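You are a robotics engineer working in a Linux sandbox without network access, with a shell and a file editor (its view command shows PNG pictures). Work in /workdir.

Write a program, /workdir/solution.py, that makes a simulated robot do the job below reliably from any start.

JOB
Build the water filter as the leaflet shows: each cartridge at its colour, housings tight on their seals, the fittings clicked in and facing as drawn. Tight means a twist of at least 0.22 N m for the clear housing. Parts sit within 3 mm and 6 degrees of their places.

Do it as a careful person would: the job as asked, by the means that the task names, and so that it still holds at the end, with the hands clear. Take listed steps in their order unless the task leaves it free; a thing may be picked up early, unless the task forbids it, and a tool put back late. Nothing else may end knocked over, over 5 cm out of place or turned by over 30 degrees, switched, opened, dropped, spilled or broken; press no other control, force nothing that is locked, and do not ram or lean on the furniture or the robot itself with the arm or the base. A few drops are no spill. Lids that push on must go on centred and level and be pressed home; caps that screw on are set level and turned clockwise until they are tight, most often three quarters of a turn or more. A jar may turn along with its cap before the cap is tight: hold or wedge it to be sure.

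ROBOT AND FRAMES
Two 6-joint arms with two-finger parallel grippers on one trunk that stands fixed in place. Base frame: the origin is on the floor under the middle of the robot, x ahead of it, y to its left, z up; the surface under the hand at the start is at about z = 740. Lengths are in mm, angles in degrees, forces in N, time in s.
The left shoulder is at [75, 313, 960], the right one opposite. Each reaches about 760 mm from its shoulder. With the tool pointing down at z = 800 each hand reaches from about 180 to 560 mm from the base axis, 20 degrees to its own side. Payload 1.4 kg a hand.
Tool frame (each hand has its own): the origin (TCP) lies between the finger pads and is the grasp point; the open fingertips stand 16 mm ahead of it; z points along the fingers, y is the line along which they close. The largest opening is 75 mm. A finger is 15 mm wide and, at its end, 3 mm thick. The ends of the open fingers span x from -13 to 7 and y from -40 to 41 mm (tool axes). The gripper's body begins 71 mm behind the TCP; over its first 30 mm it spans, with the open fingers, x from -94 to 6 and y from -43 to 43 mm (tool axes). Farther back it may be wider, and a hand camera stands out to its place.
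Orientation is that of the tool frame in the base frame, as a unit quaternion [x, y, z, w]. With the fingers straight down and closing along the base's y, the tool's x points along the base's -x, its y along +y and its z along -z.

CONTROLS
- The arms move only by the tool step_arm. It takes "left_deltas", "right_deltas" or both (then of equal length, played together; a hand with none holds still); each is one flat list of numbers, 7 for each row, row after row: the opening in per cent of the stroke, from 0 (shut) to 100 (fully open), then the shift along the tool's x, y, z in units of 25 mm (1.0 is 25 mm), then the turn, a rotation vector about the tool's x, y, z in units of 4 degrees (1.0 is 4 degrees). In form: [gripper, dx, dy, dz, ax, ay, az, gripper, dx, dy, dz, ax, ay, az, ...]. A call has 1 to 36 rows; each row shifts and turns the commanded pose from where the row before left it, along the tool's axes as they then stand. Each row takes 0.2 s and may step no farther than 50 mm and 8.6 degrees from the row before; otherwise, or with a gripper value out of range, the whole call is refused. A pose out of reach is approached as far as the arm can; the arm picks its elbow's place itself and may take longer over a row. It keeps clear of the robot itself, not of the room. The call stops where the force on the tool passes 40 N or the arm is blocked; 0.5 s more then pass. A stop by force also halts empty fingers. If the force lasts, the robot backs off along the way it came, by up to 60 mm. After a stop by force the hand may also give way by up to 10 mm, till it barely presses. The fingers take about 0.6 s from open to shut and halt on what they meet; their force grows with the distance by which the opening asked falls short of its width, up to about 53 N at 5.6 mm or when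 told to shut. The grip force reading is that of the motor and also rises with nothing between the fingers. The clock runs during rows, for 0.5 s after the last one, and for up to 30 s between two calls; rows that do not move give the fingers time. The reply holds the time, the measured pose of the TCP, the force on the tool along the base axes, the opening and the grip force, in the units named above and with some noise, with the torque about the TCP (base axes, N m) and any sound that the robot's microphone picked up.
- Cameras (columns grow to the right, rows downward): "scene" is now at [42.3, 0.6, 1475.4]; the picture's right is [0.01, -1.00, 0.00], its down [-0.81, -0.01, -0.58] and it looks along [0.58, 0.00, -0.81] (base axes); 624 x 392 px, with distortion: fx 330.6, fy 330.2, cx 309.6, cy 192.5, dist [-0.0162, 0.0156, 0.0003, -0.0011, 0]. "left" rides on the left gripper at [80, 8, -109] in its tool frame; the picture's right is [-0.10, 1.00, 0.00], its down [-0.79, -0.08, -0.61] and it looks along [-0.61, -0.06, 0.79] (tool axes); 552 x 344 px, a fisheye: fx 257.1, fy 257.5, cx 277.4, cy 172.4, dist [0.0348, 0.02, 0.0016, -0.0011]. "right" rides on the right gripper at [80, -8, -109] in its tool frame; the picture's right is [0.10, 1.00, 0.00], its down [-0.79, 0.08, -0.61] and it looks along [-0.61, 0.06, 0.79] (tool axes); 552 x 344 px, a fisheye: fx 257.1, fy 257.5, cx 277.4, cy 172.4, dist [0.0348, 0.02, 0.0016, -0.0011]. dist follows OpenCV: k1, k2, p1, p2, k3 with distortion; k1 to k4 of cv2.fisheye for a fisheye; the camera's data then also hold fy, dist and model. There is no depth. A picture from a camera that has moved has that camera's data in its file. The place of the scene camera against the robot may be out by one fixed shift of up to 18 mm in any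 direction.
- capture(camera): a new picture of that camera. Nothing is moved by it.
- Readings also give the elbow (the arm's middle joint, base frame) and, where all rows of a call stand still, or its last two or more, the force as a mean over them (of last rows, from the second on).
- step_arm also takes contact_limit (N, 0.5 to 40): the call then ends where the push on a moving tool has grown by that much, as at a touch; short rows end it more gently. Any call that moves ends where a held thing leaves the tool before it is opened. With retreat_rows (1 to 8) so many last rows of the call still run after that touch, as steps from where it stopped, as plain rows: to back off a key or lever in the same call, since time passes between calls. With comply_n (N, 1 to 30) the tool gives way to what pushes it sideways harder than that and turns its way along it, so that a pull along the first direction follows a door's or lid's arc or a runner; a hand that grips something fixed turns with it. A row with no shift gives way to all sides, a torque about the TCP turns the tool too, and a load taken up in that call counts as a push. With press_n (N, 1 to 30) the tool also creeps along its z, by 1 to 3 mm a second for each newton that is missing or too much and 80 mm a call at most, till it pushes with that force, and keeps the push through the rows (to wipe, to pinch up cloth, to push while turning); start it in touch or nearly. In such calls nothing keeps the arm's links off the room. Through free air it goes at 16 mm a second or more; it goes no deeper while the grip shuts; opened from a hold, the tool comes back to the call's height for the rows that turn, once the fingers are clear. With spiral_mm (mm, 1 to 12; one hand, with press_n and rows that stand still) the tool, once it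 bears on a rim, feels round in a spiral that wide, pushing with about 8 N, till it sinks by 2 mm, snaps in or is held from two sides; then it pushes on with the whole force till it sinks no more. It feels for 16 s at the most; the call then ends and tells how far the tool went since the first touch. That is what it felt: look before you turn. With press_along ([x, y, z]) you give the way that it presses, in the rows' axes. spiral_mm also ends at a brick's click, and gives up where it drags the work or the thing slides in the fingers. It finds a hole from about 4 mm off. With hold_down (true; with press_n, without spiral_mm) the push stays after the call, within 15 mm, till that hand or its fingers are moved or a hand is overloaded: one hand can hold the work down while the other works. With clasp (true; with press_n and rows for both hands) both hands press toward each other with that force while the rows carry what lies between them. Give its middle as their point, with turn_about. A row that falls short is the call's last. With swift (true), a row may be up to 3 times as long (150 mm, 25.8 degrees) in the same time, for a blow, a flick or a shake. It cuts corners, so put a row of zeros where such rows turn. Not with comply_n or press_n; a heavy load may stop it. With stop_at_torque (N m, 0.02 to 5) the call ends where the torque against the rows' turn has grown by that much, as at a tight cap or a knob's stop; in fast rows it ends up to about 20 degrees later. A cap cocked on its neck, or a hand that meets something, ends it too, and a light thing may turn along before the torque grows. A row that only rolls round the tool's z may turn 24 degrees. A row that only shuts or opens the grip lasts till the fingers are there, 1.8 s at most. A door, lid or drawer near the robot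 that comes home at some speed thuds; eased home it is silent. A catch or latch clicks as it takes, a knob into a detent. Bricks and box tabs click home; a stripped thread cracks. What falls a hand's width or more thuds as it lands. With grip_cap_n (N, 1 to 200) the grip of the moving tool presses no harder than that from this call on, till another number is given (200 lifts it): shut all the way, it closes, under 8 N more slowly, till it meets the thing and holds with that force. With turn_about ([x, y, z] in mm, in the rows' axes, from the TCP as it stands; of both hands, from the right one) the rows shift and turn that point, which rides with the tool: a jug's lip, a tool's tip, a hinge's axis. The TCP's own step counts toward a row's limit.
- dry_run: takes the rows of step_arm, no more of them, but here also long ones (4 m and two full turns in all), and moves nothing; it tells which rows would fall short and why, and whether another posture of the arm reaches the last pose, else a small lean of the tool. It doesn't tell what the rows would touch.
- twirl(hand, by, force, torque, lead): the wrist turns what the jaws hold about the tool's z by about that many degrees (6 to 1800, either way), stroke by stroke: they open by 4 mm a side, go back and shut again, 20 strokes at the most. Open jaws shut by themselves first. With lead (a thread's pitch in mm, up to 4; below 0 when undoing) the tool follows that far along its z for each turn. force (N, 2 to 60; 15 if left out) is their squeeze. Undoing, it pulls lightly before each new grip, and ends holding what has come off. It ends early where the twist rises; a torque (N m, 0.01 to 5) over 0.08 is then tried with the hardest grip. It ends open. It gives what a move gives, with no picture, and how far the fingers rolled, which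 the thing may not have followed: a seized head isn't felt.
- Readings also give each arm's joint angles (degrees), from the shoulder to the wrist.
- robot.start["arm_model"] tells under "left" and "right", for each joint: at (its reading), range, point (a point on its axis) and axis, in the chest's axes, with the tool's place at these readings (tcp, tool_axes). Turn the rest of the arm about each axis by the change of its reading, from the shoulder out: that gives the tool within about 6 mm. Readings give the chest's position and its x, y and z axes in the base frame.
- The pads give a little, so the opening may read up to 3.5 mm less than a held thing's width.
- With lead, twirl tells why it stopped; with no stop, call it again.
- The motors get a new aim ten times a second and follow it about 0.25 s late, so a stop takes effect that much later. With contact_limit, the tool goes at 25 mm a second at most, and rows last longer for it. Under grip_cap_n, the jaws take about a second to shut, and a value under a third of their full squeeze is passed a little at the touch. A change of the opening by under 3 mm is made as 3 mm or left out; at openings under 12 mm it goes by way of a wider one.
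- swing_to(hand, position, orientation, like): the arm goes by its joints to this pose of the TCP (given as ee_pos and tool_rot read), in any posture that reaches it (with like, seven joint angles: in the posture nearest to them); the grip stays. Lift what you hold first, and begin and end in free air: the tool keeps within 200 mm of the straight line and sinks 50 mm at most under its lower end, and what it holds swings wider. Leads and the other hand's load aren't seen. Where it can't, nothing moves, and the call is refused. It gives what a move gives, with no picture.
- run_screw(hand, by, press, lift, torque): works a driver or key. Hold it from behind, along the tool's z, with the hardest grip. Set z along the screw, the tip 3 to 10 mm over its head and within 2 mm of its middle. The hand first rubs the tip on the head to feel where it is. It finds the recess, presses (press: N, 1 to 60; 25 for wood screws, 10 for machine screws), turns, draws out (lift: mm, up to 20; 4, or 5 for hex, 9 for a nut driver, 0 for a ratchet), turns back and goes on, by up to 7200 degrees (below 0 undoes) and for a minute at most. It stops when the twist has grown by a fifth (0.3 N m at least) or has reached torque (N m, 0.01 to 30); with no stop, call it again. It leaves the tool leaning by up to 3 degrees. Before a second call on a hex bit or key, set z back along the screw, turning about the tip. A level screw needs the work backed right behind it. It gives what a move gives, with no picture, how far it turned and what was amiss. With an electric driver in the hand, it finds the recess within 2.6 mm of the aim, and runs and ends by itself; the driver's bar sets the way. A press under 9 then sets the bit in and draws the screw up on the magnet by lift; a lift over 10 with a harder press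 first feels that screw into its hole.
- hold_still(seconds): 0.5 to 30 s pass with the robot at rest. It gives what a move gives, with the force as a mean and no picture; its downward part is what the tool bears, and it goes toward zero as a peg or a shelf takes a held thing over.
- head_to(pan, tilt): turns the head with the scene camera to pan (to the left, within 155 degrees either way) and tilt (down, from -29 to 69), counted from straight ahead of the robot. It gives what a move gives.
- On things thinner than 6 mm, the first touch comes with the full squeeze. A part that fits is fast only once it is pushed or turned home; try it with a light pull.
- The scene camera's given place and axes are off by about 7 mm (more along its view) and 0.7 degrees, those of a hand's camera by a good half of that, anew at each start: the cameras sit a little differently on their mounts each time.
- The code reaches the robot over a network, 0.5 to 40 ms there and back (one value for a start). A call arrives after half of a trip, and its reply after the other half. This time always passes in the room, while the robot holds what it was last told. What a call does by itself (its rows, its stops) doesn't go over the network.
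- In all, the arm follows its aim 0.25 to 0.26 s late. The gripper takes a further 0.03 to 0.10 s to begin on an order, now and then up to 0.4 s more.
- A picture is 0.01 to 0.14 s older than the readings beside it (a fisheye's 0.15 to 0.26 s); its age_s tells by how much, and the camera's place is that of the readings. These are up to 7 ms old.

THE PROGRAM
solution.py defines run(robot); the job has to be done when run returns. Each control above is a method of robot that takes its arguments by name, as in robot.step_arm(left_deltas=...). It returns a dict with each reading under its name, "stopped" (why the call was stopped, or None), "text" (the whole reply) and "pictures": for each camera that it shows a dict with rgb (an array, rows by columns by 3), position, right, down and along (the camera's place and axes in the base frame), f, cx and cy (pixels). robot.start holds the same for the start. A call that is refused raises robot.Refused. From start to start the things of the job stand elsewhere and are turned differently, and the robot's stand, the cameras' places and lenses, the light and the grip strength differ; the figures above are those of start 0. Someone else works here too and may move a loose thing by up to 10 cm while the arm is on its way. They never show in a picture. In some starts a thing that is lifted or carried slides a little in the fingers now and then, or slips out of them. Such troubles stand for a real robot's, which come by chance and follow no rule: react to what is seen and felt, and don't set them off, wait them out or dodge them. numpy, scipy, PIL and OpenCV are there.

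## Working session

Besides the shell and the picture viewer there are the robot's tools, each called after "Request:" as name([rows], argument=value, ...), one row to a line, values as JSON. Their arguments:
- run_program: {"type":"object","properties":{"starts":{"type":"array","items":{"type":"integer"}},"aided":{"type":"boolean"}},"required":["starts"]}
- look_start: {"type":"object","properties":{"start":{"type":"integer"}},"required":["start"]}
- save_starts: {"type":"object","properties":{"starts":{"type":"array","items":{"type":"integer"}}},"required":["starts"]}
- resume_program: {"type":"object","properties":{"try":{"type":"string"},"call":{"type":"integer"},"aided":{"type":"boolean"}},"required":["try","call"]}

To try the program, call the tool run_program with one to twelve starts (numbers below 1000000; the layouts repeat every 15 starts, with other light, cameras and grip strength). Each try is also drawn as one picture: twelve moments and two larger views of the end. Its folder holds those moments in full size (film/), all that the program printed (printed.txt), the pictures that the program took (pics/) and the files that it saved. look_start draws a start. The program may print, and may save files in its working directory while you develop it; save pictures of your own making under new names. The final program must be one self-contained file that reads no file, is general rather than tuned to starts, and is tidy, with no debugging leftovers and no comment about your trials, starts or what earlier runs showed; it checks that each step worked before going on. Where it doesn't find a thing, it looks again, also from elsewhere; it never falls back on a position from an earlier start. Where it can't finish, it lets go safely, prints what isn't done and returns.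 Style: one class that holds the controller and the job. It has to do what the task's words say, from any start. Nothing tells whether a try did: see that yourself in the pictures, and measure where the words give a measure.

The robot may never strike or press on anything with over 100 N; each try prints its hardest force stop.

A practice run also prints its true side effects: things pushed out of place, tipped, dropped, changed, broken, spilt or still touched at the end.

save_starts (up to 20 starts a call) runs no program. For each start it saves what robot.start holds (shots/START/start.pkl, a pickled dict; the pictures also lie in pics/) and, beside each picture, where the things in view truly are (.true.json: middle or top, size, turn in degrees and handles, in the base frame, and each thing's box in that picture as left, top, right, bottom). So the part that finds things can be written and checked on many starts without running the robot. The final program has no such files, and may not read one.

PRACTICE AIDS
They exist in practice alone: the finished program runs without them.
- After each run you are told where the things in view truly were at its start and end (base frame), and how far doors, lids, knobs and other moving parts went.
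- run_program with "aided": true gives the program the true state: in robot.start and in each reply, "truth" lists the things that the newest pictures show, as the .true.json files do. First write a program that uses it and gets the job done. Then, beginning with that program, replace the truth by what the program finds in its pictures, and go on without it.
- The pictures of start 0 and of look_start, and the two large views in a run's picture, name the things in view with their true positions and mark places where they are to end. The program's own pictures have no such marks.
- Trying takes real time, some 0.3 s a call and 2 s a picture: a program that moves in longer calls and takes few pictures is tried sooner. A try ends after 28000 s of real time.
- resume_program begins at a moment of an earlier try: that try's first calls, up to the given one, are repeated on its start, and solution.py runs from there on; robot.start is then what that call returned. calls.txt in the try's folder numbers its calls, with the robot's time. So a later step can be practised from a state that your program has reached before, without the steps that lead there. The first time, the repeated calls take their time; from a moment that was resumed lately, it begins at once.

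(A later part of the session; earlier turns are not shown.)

```bash
cd /workdir; cat src/m_class.py
```

```text
class Trouble(Exception):
    """A step did not work."""


class Stopped(Trouble):
    """The robot ended a move early."""


class Unreachable(Trouble):
    """An arm cannot get where it would have to."""


class FilterBuilder:
    def __init__(self, robot):
        self.robot = robot
        self.arms = {hand: make_arm(robot.start, hand) for hand in ("left", "right")}
        self.sightings = []
        self.things = {name: upright(480, y, TABLE, -90) for name, y in (("base", 0), ("left", 340), ("right", -340))}
        self.surveyed = {}
        self.parts = []
        self.heard = ""
        self.read(robot.start)

    # ------------------------------------------------------------ moving

    def read(self, reply):
        self.reply = reply
        self.heard += reply.get("heard") or ""
        for arm in self.arms.values():
            joints = np.array(reply[arm.name + "_joint angles"])[JOINTS]
            T, J = jacobian(arm, joints)
            finer = np.linalg.solve(J[:3] @ J[:3].T + 12 * np.eye(3), reply[arm.name + "_ee_pos"] - T[:3, 3])
            joints = joints + J[:3].T @ finer
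            arm.way = np.where(np.abs(joints - arm.joints) > .15, np.sign(joints - arm.joints), arm.way)
            arm.joints, arm.width = joints, reply[arm.name + "_width"]

    def true_joints(self, arm):
        return arm.joints + misreading(arm.errors, weight_torques(arm, arm.joints), arm.way)

    def tool(self, arm):
        """Where the tool truly is."""
        return chain(arm.true, self.true_joints(arm))[0]

    def readings_for(self, arm, poses):
        """What the joints will read when the tool is at each of these poses."""
        joints, out = self.true_joints(arm), []
        for T in poses:
            joints, miss = solve(arm.true, T, joints)
            if miss > 3:
                raise Unreachable(f"the {arm.name} arm cannot reach {T[:3, 3].round()}")
            out.append(joints - misreading(arm.errors, weight_torques(arm, joints), arm.way))
        return out

    def send(self, arm, aims, rest=0, **options):
        """Plays the motors' aims, given as joint angles."""
        rows, last = [], chain(arm, arm.aim)[0]
        for aim in aims:
            for T in between(last, chain(arm, aim)[0], 45, 8):
                step = gap(np.eye(4), inverse(last) @ T)
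                rows.append([arm.opening / .75, *step[:3] / 25, *step[3:] / 4])
                arm.aim, last = aim, T
        rows += [[arm.opening / .75, 0, 0, 0, 0, 0, 0]] * rest
        for i in range(0, len(rows), 36):
            deltas = {arm.name + "_deltas": np.ravel(rows[i:i + 36]).tolist()}
            self.read(self.robot.step_arm(**deltas, **options))
            if self.reply["stopped"]:
                why = self.reply["stopped"]
                self.relax(arm)
                raise Stopped(why)
        if np.abs(arm.aim - arm.joints).max() > 16:
            self.relax(arm)
            raise Stopped(f"the {arm.name} arm does not follow")

    def relax(self, arm):
        """Puts the motors' aim where the arm is."""
        T = chain(arm, arm.joints)[0]
        arm.aim = arm.joints
        self.read(self.robot.swing_to(hand=arm.name, position=T[:3, 3].tolist(),
                                      orientation=Rotation.from_matrix(T[:3, :3]).as_quat().tolist()))

    def follow(self, arm, poses, push=0, sway=0, rest=0, **options):
        """Leads the tool through the poses, making up for friction, pushing down and swaying the wrist."""
        aims, last, way = [], arm.joints, np.zeros(6)
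        push -= arm.held.kind.weight if arm.held else 0
        point = arm.held.in_hand[:3, 3] if arm.held else np.zeros(3)
        for i, joints in enumerate(self.readings_for(arm, poses)):
            joints[3:5] += sway * np.array([-np.sin(i), .7 * np.cos(i)])
            way = np.clip(way + (joints - last) / .15, -1, 1)
            aims.append(joints + FRICTION * way + pushing_lag(arm, joints, point, push))
            last = joints
        self.send(arm, aims, rest, **options)

    def move(self, arm, *poses, step=30, turn=6, **options):
        path = [self.tool(arm)]
        for T in poses:
            path += between(path[-1], T, step, turn)
        self.follow(arm, path[1:], **options)

    def settle(self, arm, T, within=.6, height=2.5, about=(0, 0, 0), tries=10):
        """Creeps up on the pose until the tool's point about is there, at last with the wrist alone."""
        for attempt in range(tries + 1):
            now, J = jacobian(arm.true, self.true_joints(arm))
            error = np.r_[carry(T, about) - carry(now, about), gap(now, T)[3:]]
            miss = np.linalg.norm(error[:2])
            if attempt == tries or (miss < within and abs(error[2]) < height and np.abs(error[3:]).max() < 1.2):
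                return miss
            J = lever(carry(now, about) - now[:3, 3]) @ J
            weights = np.array([1, 1, within / height, .5, .5, .5])
            for free in ([3, 4, 5], [0, 3, 4, 5], [0, 2, 3, 4, 5], [0, 1, 2, 3, 4, 5]):
                step = np.zeros(6)
                step[free] = np.linalg.lstsq((J * weights[:, None])[:, free], error * weights, rcond=None)[0]
                if np.linalg.norm((error - J @ step) * weights) < .8 * within:
                    break
            step, way, lag = np.clip(step, -2, 2), np.sign(step), arm.aim - arm.joints
            onward = np.clip(lag * way, .7 * FRICTION, FRICTION + 1.5) * way
            self.send(arm, [np.where(np.abs(step) > .03, arm.joints + step + onward, arm.joints + .5 * lag)], rest=1)

    def grip(self, arm, opening, force=200):
        arm.opening = float(np.clip(opening, 0, 75))
        self.send(arm, [], rest=2, grip_cap_n=force)

    # ------------------------------------------------------------ keeping clear

    def solids(self, but=None):
        """The parts that stand about, as upright cylinders (x, y, z0, z1, r)."""
        return [solid for part in self.parts if part is not but and part.state in ("loose", "set")
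                for solid in stand(part.pose, part.kind.solids)]

    def clearance(self, points, but=None):
        """The least distance of these points from the side walls, the table and all that is on it."""
        least = min(points[:, 2].min() - TABLE, HALF_ROOM - np.abs(points[:, 1] - self.things["base"][1, 3]).max())
        for name, size in SIZES.items():
            outside = np.abs(carry(inverse(self.things[name]), points)) - size
            least = min(least, (np.linalg.norm(np.maximum(outside, 0), axis=1) + np.minimum(outside.max(1), 0)).min())
        for x, y, z0, z1, r in self.solids(but) + stand(self.things["base"], BASE_SOLIDS):
            a, b = np.hypot(points[:, 0] - x, points[:, 1] - y) - r, np.maximum(points[:, 2] - z1, z0 - points[:, 2])
            least = min(least, (np.hypot(np.maximum(a, 0), np.maximum(b, 0)) + np.minimum(np.maximum(a, b), 0)).min())
        return least

    def ground(self, point):
        """The fixture under this point (None for the bare table) and the height of its top."""
        for name, size in SIZES.items():
            if np.all(np.abs(carry(inverse(self.things[name]), point))[:2] < size[:2]):
                return name, TABLE + size[2]
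        return None, TABLE

    def reaches(self, arm, poses, bent=36, slack=4):
        """Whether the arm takes all these poses with its elbow so far bent and that much slack in every joint."""
        joints = np.array([0, 35, 80, 20, 90, 0.0])
        for T in poses:
            joints, miss = solve(arm.true, T, joints)
            if miss > .5 or joints[2] < bent or np.abs(joints[:, None] - arm.limits).min() < slack:
                return False
            if meets_trunk(arm, joints):
                return False
        return True

    def highest(self, arm, T, level, **margins):
        """T raised to the level, or as near to it as the arm reaches."""
        for z in np.arange(level, T[2, 3], -15):
            if self.reaches(arm, [shifted(T, (z - T[2, 3]) * UP)], **margins):
                return shifted(T, (z - T[2, 3]) * UP)
        return T

    def travel(self, arm, goal):
        """Goes up, across and down to the goal, as low as is clear with what the hand holds."""
        self.relax(arm)
        here, points = self.tool(arm), gripper_points(max(arm.width, arm.opening))
        if arm.held:
            points = np.r_[points, carry(arm.held.in_hand, bulk(arm.held.kind))]
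        best, to_hub = (4, None), [((320, 260 * arm.side, 0) - T[:3, 3]) * (1, 1, 0) for T in (here, goal)]
        for rise, detour in sorted(product(range(0, 260, 20), (0, 70, 140, 300)), key=sum):
            level = max(here[2, 3], goal[2, 3]) + rise
            lane = [self.highest(arm, shifted(T, min(detour, np.linalg.norm(way)) * unit(way)), level)
                    for T, way in zip((here, goal), to_hub)]
            if not self.reaches(arm, between(*lane, 150, 30)[:-1] + (lane if detour else [])):
                continue
            route = [self.highest(arm, here, level), *lane, self.highest(arm, goal, level)]
            room = min(self.clearance(carry(T, points)) for a, b in zip(route, route[1:]) for T in between(a, b, 20))
            if room > best[0]:
                best = room, route
            if room > 20:
                break
        route = best[1]
        if route is None:
            raise Unreachable(f"the {arm.name} arm has no clear way to {goal[:3, 3].round()}")
        if route[0][2, 3] - here[2, 3] > 10:
            self.move(arm, route[0])
        self.move(arm, *route[1:])
        if route[-1][2, 3] - goal[2, 3] > 1:
            self.move(arm, goal, step=20)

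    def park(self, arm):
        self.travel(arm, tool_at((320, 430 * arm.side, 1000), 20 * arm.side, 30))

    # ------------------------------------------------------------ seeing

    def picture(self, camera):
        return self.robot.capture(camera=camera)["pictures"][camera]

    def look(self, arm):
        self.send(arm, [], rest=1)
        tool = self.tool(arm)
        view = make_view(self.picture(arm.name), tool @ arm.seat)
        view.hidden = gripper_cover(view, tool, arm.width)
        return view

    def overview(self):
        picture = self.picture("scene")
        camera = pose(picture["position"])
        camera[:3, :3] = Rotation.from_matrix(np.transpose([picture[k] for k in ("right", "down", "along")])).as_matrix()
        return make_view(picture, camera)

    def viewpoint(self, arm, target, distance, yaw=0, pitch=10, lean=0):
        """The tool pose that shows the target clear of the fingers, from that far."""
        T = tool_at((0, 0, 0), yaw, pitch, lean)
        return shifted(T, target - carry(T, arm.camera[:3, 3] + distance * unit((-.33, -.04 * arm.side, .94))))

    def inspect(self, arm, target, turn=0, nearest=220):
        """A picture of the target from as steeply above as the arm safely gets."""
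        yaw, points = heading(target - arm.points[0]) + turn, gripper_points(75)
        options = sorted(product(range(nearest, 400, 30), range(0, 60, 10)), key=lambda c: c[0] + 4 * c[1])
        for aside, (distance, pitch) in product((0, -45, 45, -80), options):
            T = self.viewpoint(arm, target, distance, yaw + aside * arm.side, pitch)
            if T[2, 3] > TABLE + 190 and self.clearance(carry(T, points)) > 25 and self.reaches(arm, [T], 45):
                self.travel(arm, T)
                return self.look(arm)
        raise Unreachable(f"the {arm.name} hand cannot look at {target.round()}")

    def search(self, view, model, T, span, step, yaws, spread, keep=5, lifts=(0,), reaches=(6, 4, 3, 2, 2)):
        """The best fit of the model near T."""
        poses = scan(view, model, [nudge(T, (0, 0, z, 0, 0, yaw)) for yaw in yaws for z in lifts], span, step, keep)
        return max((fit([view], model, guess, spread, reaches) for guess in poses), key=lambda found: found.hits)

    def survey(self):
        """Finds the base and the boards with the scene camera, and follows any that has been moved since."""
        missing = dict(SIZES)
        for head in (None, (0, 45), (20, 55), (-20, 55)):
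            if head:
                self.read(self.robot.head_to(pan=head[0], tilt=head[1]))
            view = self.overview()
            for name in list(missing):
                before = self.surveyed.get(name, self.things[name])
                found = self.search(view, FIXTURES[name], before, 170, 5, range(-32, 33, 4), (10, 10, .01, .01, .01, 5))
                self.say("survey", name, found.share, gap(before, found.pose))
                if found.share < .3:
                    continue
                del missing[name]
                if name not in self.surveyed or np.abs(gap(before, found.pose) * (1, 1, 0, 0, 0, 2)).max() > 16:
                    self.surveyed[name] = upright(*found.pose[:2, 3], TABLE, heading(found.pose[:3, 0]))
                    self.shift_fixture(name, self.surveyed[name] @ inverse(before))
            if not missing:
                return
        if len(self.surveyed) < len(SIZES):
            raise Trouble("the base and both boards are not all in sight")

    def shift_fixture(self, name, change):
        for part in self.parts:
            if self.ground(part.pose[:3, 3])[0] == name:
                part.pose = change @ part.pose
        self.things[name] = change @ self.things[name]

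    def seat_camera(self, arm):
        """Finds how the camera sits on the hand from the outline of the fingers."""
        self.move(arm, tool_at((330, 300 * arm.side, 990), 0, 15), tool_at((450, 300 * arm.side, 1000), 0, 60), rest=1)
        view, model = make_view(self.picture(arm.name), arm.camera), finger_model(arm.width)
        spread, rest = (3, 3, 3, .35, .35, .35), np.eye(4)
        tries = [fit([view], model, pose((.8 * a, b, .6 * a)), spread, (4, 3), rest)
                 for a, b in product((-10, -5, 0, 5, 10), repeat=2)]
        found = fit([view], model, max(tries, key=lambda f: f.hits).pose, spread, (3, 2, 2), rest)
        self.sightings.append(sighting(arm, arm.camera, found, None))
        calibrate(list(self.arms.values()), self.sightings, self.things)

    def sight(self, arm, name, x, distance, yaw, pitch, lean):
        """Looks at the base or a board from one more side and improves the calibration."""
        T = self.things[name]
        target = carry(T, (x * arm.side, -10, 20))
        self.move(arm, self.viewpoint(arm, target, distance, yaw * arm.side, pitch, lean * arm.side))
        view = self.look(arm)
        view.joints, view.way = arm.joints, arm.way
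        found = self.search(view, FIXTURES[name], T, 42, 3, (-6, -3, 0, 3, 6), (20, 20, 20, 5, 5, 5), 8, (-15, 0, 15),
                            (10, 8, 6, 4, 3, 2, 2))
        self.say("sight", name, found.share, found.count)
        if found.share > .35:
            self.sightings.append(sighting(arm, view.camera, found, name))
            calibrate(list(self.arms.values()), self.sightings, self.things)
        return view

    def get_bearings(self):
        """Calibrates both arms against the base and the boards, and finds the parts."""
        self.sightings, views = [], {}
        for arm in self.arms.values():
            self.move(arm, tool_at((260, 440 * arm.side, 990)))
        self.survey()
        for hand, arm in self.arms.items():
            self.seat_camera(arm)
            views[hand] = [self.sight(arm, name or hand, *place) for name, *place in CALIBRATION_VIEWS][-4:]
            self.move(arm, tool_at((260, 440 * arm.side, 990)))
        self.say("misfits", np.round([s.misfit for s in self.sightings], 1))
        for hand, arm in self.arms.items():
            if sum(s.arm is arm and s.misfit < 8 for s in self.sightings) < 8:
                raise Trouble(f"the {hand} hand's pictures do not agree")
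            for view in views[hand]:
                joints = view.joints + misreading(arm.errors, weight_torques(arm, view.joints), view.way)
                view.camera = chain(arm.true, joints)[0] @ arm.seat
        self.take_stock(views)
```

```bash
cd /workdir; sed -n 1,330p src/n_job.py
```

```text
    def colour_of(self, views, T):
        """The colour of a cartridge at this pose."""
        colours = []
        for view in views:
            pixels = project(view, carry(T, spaced(20 * UP, 85 * UP, 12)))
            colours += list(sample(view.rgb, pixels[None])[0][in_sight(view, pixels)])
        r, g, b = np.median(colours, 0) + 5 if colours else (0, 0, 0)
        return "orange" if r > 1.9 * g else "black" if g < 55 else "white"

    def find(self, kind, views, poses, span, doubted=()):
        """The best seen part of this kind that is not known yet and lies like one of these poses, or None."""
        guesses = [T for view in views[-3:] for T in scan(view, kind.model, poses, span, 2.5, min(6 + 2 * len(poses), 40))]
        fits = [fit(views, kind.model, T, leeway(kind, T, 4, 2 + 2 * fallen(T), 5, 8), (4, 3, 2, 2)) for T in guesses]

        def merit(found):
            doubts = sum(np.linalg.norm(carry(found.pose, middle(kind)) - spot) < 12 for spot in doubted)
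            return found.hits * found.share / (1 + doubts)

        for found in sorted(fits, key=merit, reverse=True):
            centre = carry(found.pose, middle(kind))
            taken = any(np.linalg.norm(carry(part.pose, middle(part.kind))[:2] - centre[:2]) < 15
                        for part in self.parts if part.state == "loose" or part.state == "set" and part.kind.name == kind.name)
            if found.share < .35 or found.count < 40 or taken:
                continue
            if "cartridge" not in kind.name or self.colour_of(views, found.pose) in kind.name:
                self.say("found", kind.name, found.share, found.count, centre, tilt(found.pose))
                return found.pose
        return None

    def take_stock(self, views):
        """Finds each step's part on its board; one that does not show there counts as lost."""
        self.parts = []
        for name, _ in STEPS:
            kind = KINDS[name]
            board = self.things[kind.hand]
            poses = [board @ upright(0, 0, kind.rest, yaw) @ pose(turn=(0, kind.droop, 0))
                     for yaw in ((0,) if kind.round else (-15, 0, 15))]
            T = self.find(kind, views[kind.hand], poses, 170)
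            part = Record(kind=kind, pose=board, state="lost", home=None, doubted=[], turned=0)
            if T is not None:
                part.pose, part.state, part.home = T, "loose", inverse(board) @ settled(kind, T)
            self.parts.append(part)

    def attitudes(self, kind, x, y):
        """The poses in which a part may have come to rest about that place."""
        ground = max(self.ground((x, y, 0))[1], TABLE + 6)
        levels = {ground, TABLE + kind.rest, TABLE + HOLDER_TOP}
        if ground > TABLE + HOLDER_TOP:
            levels = {TABLE, ground, TABLE + NECK_TOP}
        poses = [upright(x, y, z, yaw) @ pose(turn=(0, kind.droop, 0))
                 for z in levels for yaw in range(0, 1 if kind.round else 360, 15)]
        step = 6 if np.ptp(kind.model[:, 2]) > 80 else 15
        return poses + [lying(kind, x, y, ground, yaw, roll) for roll in kind.rolls for yaw in range(0, 360, step)]

    def without_known(self, view):
        """The picture with the outlines of all known things left out."""
        known = [(FIXTURES[name], T) for name, T in self.things.items()]
        known += [(part.kind.model, part.pose) for part in self.parts if part.state != "lost"]
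        cover = view.hidden.astype(np.uint8)
        for pixel in np.concatenate([measure(view, model, T, 2).pixels for model, T in known]).round().astype(int):
            cv2.circle(cover, pixel.tolist(), 5, 1, -1)
        return Record(**{**vars(view), "hidden": cover > 0})

    def seek(self, arm, part):
        """Looks for a lost part around where it last was, then around its board and around the base."""
        kind, last = part.kind, part.pose[:3, 3]
        for x, y in (last[:2], self.things[arm.name][:2, 3], self.things["base"][:2, 3]):
            views, name = [], self.fixture_near(upright(x, y, TABLE))
            for ahead, turn in ((100, 0), (-100, -20), (0, 20)):
                with suppress(Unreachable):
                    view = self.inspect(arm, np.array([x + ahead, y, TABLE + 20]), turn * arm.side, 320)
                    view.camera = self.things[name] @ inverse(self.landmark(view, name)) @ view.camera
                    views.append(self.without_known(view))
            T = self.find(kind, views, self.attitudes(kind, x, y), 190, part.doubted)
            if T is not None:
                if "cartridge" in kind.name and fallen(T) and T[:2, 2] @ (carry(T, middle(kind)) - last)[:2] < 0:
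                    T = T @ pose(2 * middle(kind), (180, 0, 0))    # its ends look alike, but it falls away from its foot
                part.pose, part.state = T, "loose"
                part.doubted.append(carry(T, middle(kind)))
                return
        raise Trouble(f"the {kind.name} is not to be found")

    def fixture_near(self, T):
        return min(SIZES, key=lambda name: np.max(np.abs(carry(inverse(self.things[name]), T[:3, 3])) - SIZES[name]
                                                  - 1000 * UP))

    def landmark(self, view, name, held=None):
        """The pose of the base or a board as this picture shows it; if too little shows, the pose known so far."""
        T, model = self.things[name], FIXTURES[name]
        view.solids = self.solids() + (stand(held.pose, held.kind.solids) if held else [])
        if name == "base":
            model = np.concatenate([model, *(put(inverse(T) @ part.pose, part.kind.model) for part in self.parts
                                             if part.state == "set" and "cartridge" in part.kind.name)])
        play = lever(T[:3, 3] - view.camera[:3, 3]) * (2.5, 2.5, 2, .4, .4, .4)
        found = fit([view], model, T, play @ play.T + np.diag([2, 2, 0, 0, 0, .3]), (8, 6, 4, 3, 2, 2))
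        self.say("landmark", name, found.share, found.count, gap(T, found.pose))
        view.drawn = (model, found.pose)
        if found.count > 60 and found.share < .3:
            raise Trouble(f"the {name if name == 'base' else name + ' board'} is not where it was")
        return found.pose if found.count > 15 and found.share > .35 else T

    def lies_flat(self, part):
        """Whether the part lies on its side with nothing but the table under it."""
        return abs(tilt(part.pose) - 90) < 15 and all(self.ground(p)[0] is None for p in carry(part.pose, bulk(part.kind)))

    def locate(self, part, views):
        """Refines a loose part's pose from these pictures, as the last one sees it."""
        kind, view, flat = part.kind, views[-1], not part.kind.round and self.lies_flat(part)
        view.landmark = self.landmark(view, self.fixture_near(part.pose))
        change = view.landmark @ inverse(views[0].landmark)
        part.pose, views[0].camera = change @ part.pose, change @ views[0].camera
        if flat:
            part.pose = lying(kind, *carry(part.pose, middle(kind))[:2], TABLE, heading(part.pose[:3, 0]),
                              90 * np.sign(part.pose[2, 1]))
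        spread = leeway(kind, part.pose, 3, 1.5, .5 if flat else 4, 4)
        span, yaws = (21, (-10, -5, 0, 5, 10)) if fallen(part.pose) else (9, (0,))
        view.solids = self.solids(part)
        guess = self.search(view, kind.model, part.pose, span, 1.5, yaws, spread, 2 + len(yaws)).pose
        found = fit(views, kind.model, guess, spread, (3, 2, 2), part.pose)
        share = fit([view], kind.model, found.pose, spread, (2, 2)).share
        self.say("locate", kind.name, share, gap(part.pose, found.pose), tilt(found.pose))
        self.show(view, [(kind.model, found.pose), view.drawn], "locate")
        if share < .36:
            part.state = "lost"
            raise Trouble(f"the {kind.name} is not where it was")
        part.pose = found.pose

    def check_hold(self, arm, view):
        """Makes sure that the hand has its part, and sees how it sits there."""
        part, kind, tool = arm.held, arm.held.kind, self.tool(arm)
        part.pose = tool @ part.in_hand
        if not self.holds(arm):
            raise Trouble(f"the {kind.name} is not in the hand")
        if arm.width < kind.width - 6:    # a squashed seal
            return
        model = np.r_[kind.model, kind.stem]
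        about_grip = lever(part.pose[:3, 3] - carry(part.pose, kind.grip))
        play = about_grip @ np.kron(np.eye(2), tool[:3, :3]) * (1.5, .6, 1.5, .7, 1.5, .7)
        found = fit([view], model, part.pose, play @ play.T, (4, 3, 2, 2))
        ahead = unit(tool[:3, 2] * (1, 1, 0))
        ways = np.c_[np.r_[-UP, 0, 0, 0], np.r_[ahead, 0, 0, 0], about_grip[:, 3:] @ np.c_[tool[:3, 1], ahead]]
        slid = found
        for slides in (product(range(0, 25, 3), (-3, 0, 3), range(-10, 11, 5), (0,)),
                       product((0,), (0,), (0,), (-9, -6, -3, 3, 6, 9))):
            tries = [fit([view], model, nudge(slid.pose, ways @ by), play @ play.T, (3, 2)) for by in slides]
            slid = max(slid, *tries, key=lambda f: f.hits)
        if slid.hits > 1.25 * found.hits + 4:
            self.say("slid", found.share, slid.share)
            play = np.c_[play, ways * (8, 1, 5, 4)]
            found = fit([view], model, slid.pose, play @ play.T, (3, 2, 2, 2), part.pose)
        self.say("in hand", found.share, found.count, gap(part.pose, found.pose), arm.width)
        self.show(view, [(model, found.pose)], "held")
        part.pose, part.in_hand = found.pose, inverse(tool) @ found.pose

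    def check_set(self, arm, part, place):
        """Looks at the part on its place. Returns its pose and its seat."""
        kind, view = part.kind, self.look(arm)
        base = self.landmark(view, "base")
        seat = base @ place
        view.solids = self.solids(part)
        lies, spread = [seat], (1.5, 1.5, 2, 1, 1, .01 if kind.round else 3)
        if kind.name == "seal":
            view.solids += stand(base, BASE_SOLIDS)
            lies += [seat @ upright(0, 0, 0, yaw) @ pose(at, (0, angle, 0)) for yaw in range(0, 360, 45)
                     for at, angle in (((0, 0, 6), 13), ((3, 0, 8), 18), ((3, 0, 14), 0))]
            spread = (1.5, 1.5, 1, 2, 2, .01)
        elif kind.name == "housing":
            lies += [shifted(seat, z * UP) for z in (-THREAD_DEPTH, THREAD_DEPTH)]
        found = max((fit([view], kind.model, T, spread, (4, 3, 2, 2)) for T in lies), key=lambda f: f.hits * f.share)
        self.say("stands", found.share, found.count, gap(seat, found.pose))
        self.show(view, [(kind.model, found.pose), view.drawn], "after")
        if found.share < .3:
            part.state = "lost"
            raise Trouble(f"the {kind.name} is not on its place")
        return found.pose, seat

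    # ------------------------------------------------------------ taking

    def holds(self, arm):
        kind = arm.held.kind
        return (23 if kind.name == "seal" else kind.width - 6) < arm.width < kind.width + 5

    def hold_pose(self, kind, T, yaw, pitch):
        """The tool's pose for holding a part that stands at T; only a round one leaves the yaw free."""
        if kind.round and not fallen(T):
            T = pose(carry(T, kind.grip) - kind.grip)
        return self.grip_pose(kind, T, yaw - heading(T[:3, 0]) if kind.round else 90, pitch)

    def grip_pose(self, kind, T, facing, pitch):
        """The tool's pose for holding a part at T, with facing and pitch in the part's own frame."""
        tool = T @ tool_at(kind.grip, facing, pitch) @ pose((0, 0, -kind.depth))
        return shifted(tool, max(0, -self.headroom(tool, kind.gape)) * UP)

    def headroom(self, tool, gape):
        """How far the fingertips are from the ground."""
        tips = carry(tool, [corner + (0, y, 0) for corner in FINGER_EDGE[1:3] for y in (-gape / 2, gape / 2)])
        return min(tip[2] - self.ground(tip)[1] for tip in tips)

    def backed_off(self, tool, by=50):
        return shifted(tool @ pose((0, 0, -by)), .2 * by * UP)

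    def room_for(self, part, gape, tools):
        """How far the open hand stays from other things, its fingertips aside."""
        points = gripper_points(gape)
        return min(self.clearance(carry(tool, points[points[:, 2] < -11]), part) for tool in tools)

    def best_yaw(self, arm, part, T, pitch, rise):
        """The best way to face a part at T with the hand at this pitch, and its cost."""
        ahead, options = heading(T[:3, 3] - arm.points[0]), []
        for turn in range(-56, 57, 8) if part.kind.round else (0,):
            tool = self.hold_pose(part.kind, T, ahead + turn, pitch)
            poses = [self.backed_off(tool), self.backed_off(tool, 25), tool, shifted(tool, rise * UP)]
            room = self.room_for(part, part.kind.gape, poses)
            if room > 2:
                options.append((abs(turn) / 10 + max(0, 15 - room) ** 2 / 8, ahead + turn, poses))
        for bent, extra in ((58, 0), (50, 3), (38, 8)):
            for cost, yaw, poses in sorted(options, key=lambda option: option[0]):
                if self.reaches(arm, poses, bent):
                    return cost + extra, yaw
        return np.inf, None

    def plan(self, arm, part, goal):
        """How the hand is to hold the part where it is and at its goal, or at a stop on the way there."""
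        kind, options = part.kind, []
        if tilt(part.pose) < 35 and kind.round or not fallen(part.pose):
            T = settled(kind, part.pose)
            for i, pitch in enumerate(kind.pitches):
                there, put_yaw = self.best_yaw(arm, part, goal, pitch, kind.entry + 22)
                here, pick_yaw = self.best_yaw(arm, part, T, pitch, 40) if there < np.inf else (np.inf, 0)
                if here < np.inf:
                    hold = inverse(T) @ self.hold_pose(kind, T, pick_yaw, pitch)
                    options.append(Record(cost=here + there + i, hold=hold, pitch=pitch, yaw=put_yaw, stop=None))
        return min(options, key=lambda option: option.cost) if options else self.detour(arm, part)

    def suits(self, arm, part, tool):
        """Whether the hand can take or leave the part at this pose of the tool."""
        poses = [self.backed_off(tool), tool, shifted(tool, 40 * UP)]
        return tool[2, 2] < -.3 and self.room_for(part, part.kind.gape, poses) > 2 and self.reaches(arm, poses, 45)

    def stops(self, arm, part):
        """Where a part that the hand cannot take as it is may be put down, the most helpful first."""
        kind, T = part.kind, part.pose
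        turns = sorted(range(-165, 181, 15), key=abs)
        spots = [(x, y * arm.side, heading((x, y * arm.side) - arm.points[0, :2]) + turn)
                 for turn in turns for x, y in FREE_SPOTS]

        def vacant(stop):
            return self.clearance(carry(stop, bulk(kind)) + 12 * UP, part) > 10

        if kind.round:
            yield from filter(vacant, (upright(x, y, TABLE, yaw - 90) for x, y, yaw in spots))
        elif part.home is not None and (self.lies_flat(part) or not fallen(T)):
            home = self.things[arm.name] @ part.home
            off = 999 if fallen(T) else abs(wrap(heading(T[:3, 0]) - heading(home[:3, 0])))
            yield from (home @ upright(0, 0, 0, turn) for turn in turns if abs(turn) < max(off - 20, 1))
        side, roll = 1 if kind.round or T[2, 1] < 0 else -1, kind.rolls[0]
        for x, y, yaw in spots if fallen(T) else ():
            stop = lying(kind, x, y, TABLE, yaw - 90 * side, roll * side)
            raising = self.grip_pose(kind, stop, 90 * side, max(-roll - 30, kind.least_pitch))
            if vacant(stop) and self.suits(arm, part, raising):
                yield stop

    def detour(self, arm, part):
        """A hold and a stop that bring the part nearer to standing as drawn."""
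        kind = part.kind
        if kind.round:
            upward = (UP + .05 * unit(arm.points[0] - part.pose[:3, 3])) @ part.pose[:3, :3]
            part.pose = part.pose @ upright(0, 0, 0, heading(upward) + 90)
        T = settled(kind, part.pose)
        tools = [self.grip_pose(kind, T, facing, pitch) for facing in (90, -90) for pitch in range(-175, 181, 5)
                 if abs(pitch) >= kind.least_pitch]
        tools = [tool for tool in tools if self.suits(arm, part, tool)]
        for stop in self.stops(arm, part):
            for here, there in sorted(((tool, stop @ inverse(T) @ tool) for tool in tools),
                                      key=lambda pair: max(pair[0][2, 2], pair[1][2, 2])):
                between_them = [shifted(nudge(here, gap(here, there) * share), 60 * UP) for share in (0, .5, 1)]
                if self.suits(arm, part, there) and self.reaches(arm, between_them):
                    return Record(hold=inverse(T) @ here, yaw=None, stop=stop)
        raise Unreachable(f"the {kind.name} cannot be reached")

    def grasp(self, arm, part, goal):
        """Closes the hand on the part, in a way that suits its goal too."""
        if part.kind.name == "spout":
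            part.kind = LYING_SPOUT if fallen(part.pose) else KINDS["spout"]
        kind = part.kind
        arm.opening = kind.gape
        views = [self.inspect(arm, carry(part.pose, middle(kind) if fallen(part.pose) else kind.solids[0][3] / 2 * UP))]
        self.locate(part, views)
        way = part.way = self.plan(arm, part, goal)
        self.say("plan", kind.name, "lean", tilt(part.pose @ way.hold @ pose(turn=(180, 0, 0))), way.yaw,
                 way.stop is not None and (way.stop[:3, 3].round(), round(tilt(way.stop)), heading(way.stop[:3, 0]).round()))
        self.travel(arm, self.backed_off(part.pose @ way.hold))
        self.locate(part, views + [self.look(arm)])
        T = settled(kind, part.pose)
        tool, spot = T @ way.hold, carry(T, kind.grip)
        low = spot[2] - self.ground(spot)[1] < (14 if fallen(T) else 6)
        if low:
            tool = shifted(tool, (7 - self.headroom(tool, kind.gape)) * UP)
        self.move(arm, self.backed_off(tool, 10), step=12)
        self.move(arm, tool, step=5)
        miss = self.settle(arm, tool, .7)
        if miss > 4:
            raise Trouble(f"the hand does not get to the {kind.name}")
        if low:
            self.move(arm, shifted(tool, -10 * UP), step=1.3, rest=1)
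        self.grip(arm, 0, kind.squeeze)
        self.say("gripped", miss, gap(tool, self.tool(arm)), arm.width, self.reply[arm.name + "_finger_force"])
        part.origin, part.in_hand, part.state, arm.held = T, inverse(self.tool(arm)) @ T, "held", part
        part.in_hand[1, 3] -= carry(part.in_hand, kind.grip)[1]
        self.send(arm, [arm.joints])
        if not self.holds(arm):
            raise Trouble(f"the hand has missed the {kind.name}")
        part.doubted = []

    def lift(self, arm):
        self.move(arm, shifted(self.tool(arm), 32 * UP), step=4)
        self.check_hold(arm, self.look(arm))

    # ------------------------------------------------------------ putting

    def tool_for(self, arm, T):
        """The tool's pose that brings the held part to T."""
        part = arm.held
        tool = T @ inverse(part.in_hand)
        if part.kind.round and part.way.yaw is not None:
            tool = T @ upright(0, 0, 0, wrap(part.way.yaw + 90 - heading(tool[:3, 1]))) @ inverse(part.in_hand)
        return tool

    def height(self, arm, seat):
```

```bash
cd /workdir; sed -n 330,650p src/n_job.py
```

```text
    def height(self, arm, seat):
        """How high the held part is over the seat."""
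        return (self.tool(arm) @ arm.held.in_hand)[2, 3] - seat[2, 3]

    def aim_at(self, arm, goal):
        """Looks at the held part and at what is under it. Returns the part's seat: its goal as seen from here."""
        view, name = self.look(arm), self.fixture_near(goal)
        self.check_hold(arm, view)
        seat = self.landmark(view, name, arm.held) @ inverse(self.things[name]) @ goal
        self.show(view, [view.drawn, (arm.held.kind.model, arm.held.pose)], "hover")
        return seat

    def bring(self, arm, goal):
        """Carries the held part to just over its goal. Returns its seat."""
        kind = arm.held.kind
        self.travel(arm, self.tool_for(arm, shifted(goal, (kind.entry + 26) * UP)))
        if kind.name == "seal":
            self.move(arm, self.tool_for(arm, shifted(goal, 21 * UP)), step=4, rest=3)
        else:
            self.check_hold(arm, self.look(arm))
            self.move(arm, self.tool_for(arm, shifted(goal, (kind.entry + 13) * UP)), step=6)
        return self.aim_at(arm, goal)

    def sink(self, arm, line, depth):
        """Lets the held part straight down from the tool pose line. Tells whether it got that deep."""
        for down in (*np.arange(6, depth, 4), depth + 2):
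            self.move(arm, shifted(line, -down * UP), step=1.3, rest=1)
            if self.tool(arm)[2, 3] > line[2, 3] - down + 3.5:
                break
        for push in (0, *arm.held.kind.pushes):
            if push:
                self.follow(arm, [self.tool(arm)], push=push, rest=2)
            short = depth - (line[2, 3] - self.tool(arm)[2, 3]) + FLEX * push
            self.say("  sink", push, short, gap(line, self.tool(arm))[:2], self.F(arm), self.tr(arm.held.kind.name))
            if short < 3:
                return np.linalg.norm(gap(line, self.tool(arm))[:2]) < 8
        return False

    def lower(self, arm, goal):
        """Lets the held part down on its goal, feeling about for the way in where it lands on a rim."""
        kind, seat = arm.held.kind, self.bring(arm, goal)
        axes = upright(0, 0, 0, heading(self.tool(arm)[:3, 2]))
        for hop in HOPS:
            line = self.tool_for(arm, shifted(seat, carry(axes, (*np.multiply(hop, kind.hop), kind.entry + 3))))
            self.move(arm, line, step=4)
            miss = self.settle(arm, line, .25 * kind.hop, 2, arm.held.in_hand[:3, 3])
            self.say("over", hop, miss, self.height(arm, seat) - kind.entry, self.tr(kind.name))
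            if self.sink(arm, line, min(kind.entry, 14) + 3):
                break
            self.send(arm, [arm.joints])
            self.move(arm, shifted(self.tool(arm), (kind.entry + 7 - self.height(arm, seat)) * UP), step=3)
            seat = self.aim_at(arm, goal)
        else:
            raise Trouble(f"the {kind.name} does not go on")
        if kind.entry > 30:
            line = self.tool_for(arm, shifted(seat, 12 * UP))
            self.move(arm, line, step=6)
            self.settle(arm, line, .8, 3, arm.held.in_hand[:3, 3], 5)
            self.sink(arm, line, 12)
        self.follow(arm, [self.tool(arm)], push=3, rest=2)
        self.say("seated", self.height(arm, seat), self.F(arm), self.tr(kind.name))
        if self.height(arm, seat) > 7:
            raise Trouble(f"the {kind.name} does not go all the way down")

    def put_down(self, arm, T):
        """Leaves the held part loose at T, in its holder or on a level top."""
        if arm.held.kind.round or fallen(T):
            self.travel(arm, self.tool_for(arm, shifted(T, 35 * UP)))
            self.check_hold(arm, self.look(arm))
            self.move(arm, self.tool_for(arm, shifted(T, 12 * UP)), step=6)
            self.sink(arm, self.tool_for(arm, shifted(T, 12 * UP)), 12)
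        else:
            self.lower(arm, T)
            T = T @ pose((0, 0, 7), (0, arm.held.kind.droop, 0)) @ pose((0, 0, -7))
        self.let_go(arm, T, "loose")

    def lay_seal(self, arm, goal):
        """Works the held seal down over its neck."""
        seat = self.bring(arm, goal)
        start = np.clip(self.height(arm, seat), 13, 18)
        self.settle(arm, self.tool_for(arm, shifted(seat, start * UP)), .6, 2.5, arm.held.in_hand[:3, 3], 5)
        self.say("over", gap(seat, self.tool(arm) @ arm.held.in_hand), self.tr("seal"))
        self.follow(arm, [self.tool_for(arm, shifted(seat, z * UP)) for z in np.linspace(start, 4.5, 19)], sway=.55)
        self.move(arm, self.tool_for(arm, shifted(seat, 4 * UP)), rest=1)

    def ease_seal(self, arm, part, T, seat):
        """Draws the edge of a seal that rests on its neck outwards, then presses both its sides down."""
        circle = carry(T, 25.2 * spokes(72) + 4 * UP)
        spot = circle[np.argmin(np.linalg.norm((circle - seat[:3, 3])[:, :2], axis=1) - .3 * circle[:, 2])]
        outward = unit((spot - seat[:3, 3]) * (1, 1, 0))
        if np.linalg.norm(gap(seat, T)[:2]) > 1.2 or tilt(T) > 15:
            self.stroke(arm, part.way, 0, spot - outward, -3 * UP, 7 * outward - 5 * UP)
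        self.stroke(arm, part.way, 47, carry(seat, 12 * UP), -11 * UP)
        arm.opening = part.kind.gape
        self.move(arm, self.backed_off(self.hold_pose(part.kind, seat, part.way.yaw, part.way.pitch)), step=10, rest=2)

    def stroke(self, arm, way, opening, spot, *shifts):
        """Sets the fingertips, so far open, down on the spot and leads them to these shifts from it."""
        tool = tool_at(spot, way.yaw, way.pitch) @ pose(-FINGERTIP)
        self.grip(arm, opening)
        self.move(arm, shifted(tool, 25 * UP), step=12)
        self.move(arm, shifted(tool, 4 * UP), step=5)
        self.settle(arm, shifted(tool, 4 * UP), .7, 2, FINGERTIP)
        self.move(arm, *(shifted(tool, by) for by in shifts), step=1.2, rest=1)
        self.say("stroked", self.tr("seal"), self.F(arm))
        self.move(arm, shifted(self.tool(arm), 25 * UP), step=8)

    def click_home(self, arm):
        """Pushes the held fitting down harder and harder. Tells whether it was heard to click."""
        tool = self.tool(arm)
        with suppress(Stopped):
            for force in range(8, 37, 4):
                if "snap" not in self.heard:
                    self.follow(arm, [tool], push=force, rest=2)
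                    self.say("push", force, gap(tool, self.tool(arm)), self.F(arm), self.tr(arm.held.kind.name), self.heard)
        self.send(arm, [arm.joints], rest=1)
        return "snap" in self.heard

    def let_go(self, arm, T, state):
        part = arm.held
        self.grip(arm, part.kind.gape)
        part.pose, part.state, arm.held = T, state, None
        self.move(arm, self.backed_off(self.tool(arm)), step=12)

    # ------------------------------------------------------------ screwing

    def strokes_for(self, part):
        """The hand, pitch and range of yaw that give the longest stroke about a housing's axis."""
        options = []
        for arm, pitch in product(self.arms.values(), (30, 37, 44, 51)):
            ahead, run = heading(part.pose[:3, 3] - arm.points[0]), []
            for yaw in ahead + np.arange(-50, 51, 10):
                tool = self.hold_pose(KNOB, part.pose, yaw, pitch)
                poses = [tool, self.backed_off(tool, 30)]
                run = run + [yaw] if self.reaches(arm, poses, 55) and self.room_for(part, KNOB.gape, poses) > 9 else []
                if len(run) > 3:
                    options.append((len(run) - pitch / 20 + (arm.name == "right"), arm, pitch, run[-1], run[0]))
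        if not options:
            raise Trouble("no hand can turn the housing")
        return max(options, key=lambda option: option[0])[1:]

    def twist(self, arm, poses):
        """Turns the held knob through these poses. Tells whether the twist ended it."""
        try:
            self.follow(arm, poses, push=3, rest=1, stop_at_torque=TIGHT_TORQUE)
        except Stopped as why:
            if "torque" not in str(why):
                raise
            return True
        return False

    def screw_tight(self, part):
        """Turns the housing clockwise by its knob until it is tight twice running. Returns the hand that did it."""
        arm, pitch, first, last = self.strokes_for(part)
        self.say("strokes", arm.name, pitch, first, last)
        self.clear_way(arm)
        arm.opening = KNOB.gape

        def at(yaw, lift=0):
            return shifted(self.hold_pose(KNOB, part.pose, yaw, pitch), lift * UP)

        def yaw_now():
            return first + wrap(heading(self.tool(arm)[:3, 1]) - 90 - first)

        self.locate(part, [self.inspect(arm, carry(part.pose, 90 * UP))])
        self.travel(arm, self.backed_off(at(first), 30))
        top = part.pose[2, 3] + THREAD_DEPTH * min(part.turned / THREAD_TURN, 1)
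        tight, most = 0, part.turned + 2 * THREAD_TURN
        while tight < 2:
            if part.turned > most:
                raise Trouble("the housing does not get tight")
            self.move(arm, at(first), step=5)
            miss = self.settle(arm, at(first), 1.2, 2)
            self.grip(arm, 0)
            self.say("regrip", miss, gap(at(first), self.tool(arm)), arm.width, self.tr("housing"))
            if abs(arm.width - KNOB.width) > 4:
                raise Trouble("the housing's knob is not in the hand")
            while tight < 2 and yaw_now() > last + 10:
                begin = yaw_now()
                stopped = self.twist(arm, [at(yaw) for yaw in np.arange(begin - 4, min(last, begin - 17), -4)])
                tight = 0 if not stopped else 2 if tight and begin - yaw_now() < 8 else 1
                part.turned += max(begin - yaw_now(), 20 * (not stopped))
                self.say("stroke", begin - yaw_now(), part.turned, tight, self.tr("housing"), self.M(arm), self.heard)
                if not stopped:
                    break
            part.pose[2, 3] = top - THREAD_DEPTH * min(part.turned / THREAD_TURN, 1)
            self.send(arm, [arm.joints])
            self.grip(arm, KNOB.gape)
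            if tight < 2:
                self.follow(arm, [at(yaw, 6) for yaw in np.linspace(yaw_now(), first, 15)])
        self.move(arm, self.backed_off(self.tool(arm)), step=12)
        return arm

    # ------------------------------------------------------------ the job

    def clear_way(self, arm):
        """Takes the other hand aside."""
        for other in self.arms.values():
            if other is not arm and self.tool(other)[1, 3] * other.side < 400:
                self.park(other)

    def put_on(self, arm, part, place):
        """Takes the part from wherever it is to its place and leaves it there."""
        kind, goal = part.kind, self.things["base"] @ place
        self.clear_way(arm)
        if part.state == "lost":
            self.seek(arm, part)
        for _ in range(5):
            in_socket = False
            if part.state == "loose":
                self.grasp(arm, part, goal)
                in_socket = kind.clicks and part.way.stop is None and np.linalg.norm(gap(part.pose, goal)[:3]) < 5
                if not in_socket:
                    self.lift(arm)
            if part.way.stop is None:
                break
            self.put_down(arm, part.way.stop)
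        else:
            raise Trouble(f"the {kind.name} cannot be set up again")
        if kind.name == "seal":
            self.lay_seal(arm, goal)
        elif in_socket:
            self.move(arm, self.tool_for(arm, upright(*part.pose[:3, 3], heading(goal[:3, 0]))), turn=1)
        else:
            self.lower(arm, goal)
        if kind.clicks and not self.click_home(arm):
            self.let_go(arm, goal, "loose")
            raise Trouble(f"the {kind.name} does not click")
        self.let_go(arm, goal, "set")

    def install(self, part, place):
        """Does what is left of one step of the leaflet, and checks it."""
        kind, arm = part.kind, self.arms[part.kind.hand]
        if part.state == "set":
            self.clear_way(arm)
            self.travel(arm, self.backed_off(self.hold_pose(kind, part.pose, part.way.yaw, part.way.pitch)))
        else:
            self.put_on(arm, part, place)
        T, seat = self.check_set(arm, part, place)
        if kind.name == "seal":
            for _ in range(2):
                if T[2, 3] - seat[2, 3] > 3.5 or tilt(T) > 8:
                    self.ease_seal(arm, part, T, seat)
                    T, seat = self.check_set(arm, part, place)
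        elif kind.name == "housing" and self.screw:
            T, seat = self.check_set(self.screw_tight(part), part, place @ pose(-THREAD_DEPTH * UP))
        if T[2, 3] - seat[2, 3] > 4.5 and part.turned < .75 * THREAD_TURN:
            raise Trouble(f"the {kind.name} is not all the way down")
        if not kind.round and abs(gap(seat, T)[5]) > 6:
            part.pose, part.state = T, "loose"
            raise Trouble(f"the {kind.name} does not face as drawn")
        self.say("DONE", kind.name, self.tr(kind.name), self.heard)

    def withdraw(self, arm):
        """Takes the hand up and aside, with its part if it still has it."""
        self.relax(arm)
        self.send(arm, [], rest=3)
        part = arm.held
        if part and not self.holds(arm):
            part.pose, part.state, arm.held = self.tool(arm) @ part.in_hand, "lost", None
            self.grip(arm, part.kind.gape)
        elif not part and arm.opening < 50:
            self.grip(arm, KNOB.gape)
        tool = self.tool(arm)
        self.move(arm, self.highest(arm, tool, min(tool[2, 3] + 120, TABLE + 260), bent=20, slack=0), step=8)
        self.park(arm)

    def persist(self, action, *arguments):
        """Tries the action again and again, each time from a fresh look with the hands aside."""
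        for attempt in range(TRIES):
            try:
                if attempt:
                    for arm in self.arms.values():
                        self.withdraw(arm)
                    self.survey()
                return action(*arguments)
            except (Trouble, self.robot.Refused) as why:
                trouble = Trouble(why)
                self.say("TROUBLE", why)
        raise trouble

    def finish(self):
        """Puts a part that is still held back where it was taken, and the hands aside."""
        for arm in self.arms.values():
            if arm.held and self.holds(arm):
                arm.held.way.yaw = None
                self.put_down(arm, arm.held.origin)
            self.withdraw(arm)

    def next_part(self, name):
        """The part of this kind to take next: the one nearest to the middle."""
        return min((part for part in self.parts if part.kind.name == name and part.state != "set"),
                   key=lambda part: (part.state == "lost", abs(part.pose[1, 3])))

    def build(self):
        """Works through the leaflet. A part that gives trouble waits for the others of its step."""
        todo = list(STEPS)
        try:
            self.persist(self.get_bearings)
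            self.checkpoint("s0")
            for step, last_chance in product(LEAFLET, (False, True)):
                for name, place in [item for item in step if item in todo]:
                    try:
                        self.heard = ""
                        self.persist(self.install, self.next_part(name), pose(place))
                        todo.remove((name, place))
                        self.checkpoint(f"s{len(STEPS) - len(todo)}")
                    except Trouble:
                        if last_chance:
                            raise
                        self.persist(self.finish)
        except Trouble as why:
            print(f"Stopped because {why}. Not done: {', '.join(name for name, _ in todo)}.")
        try:
            self.persist(self.finish)
        except Trouble as why:
            print(f"The hands are not clear because {why}.")
```

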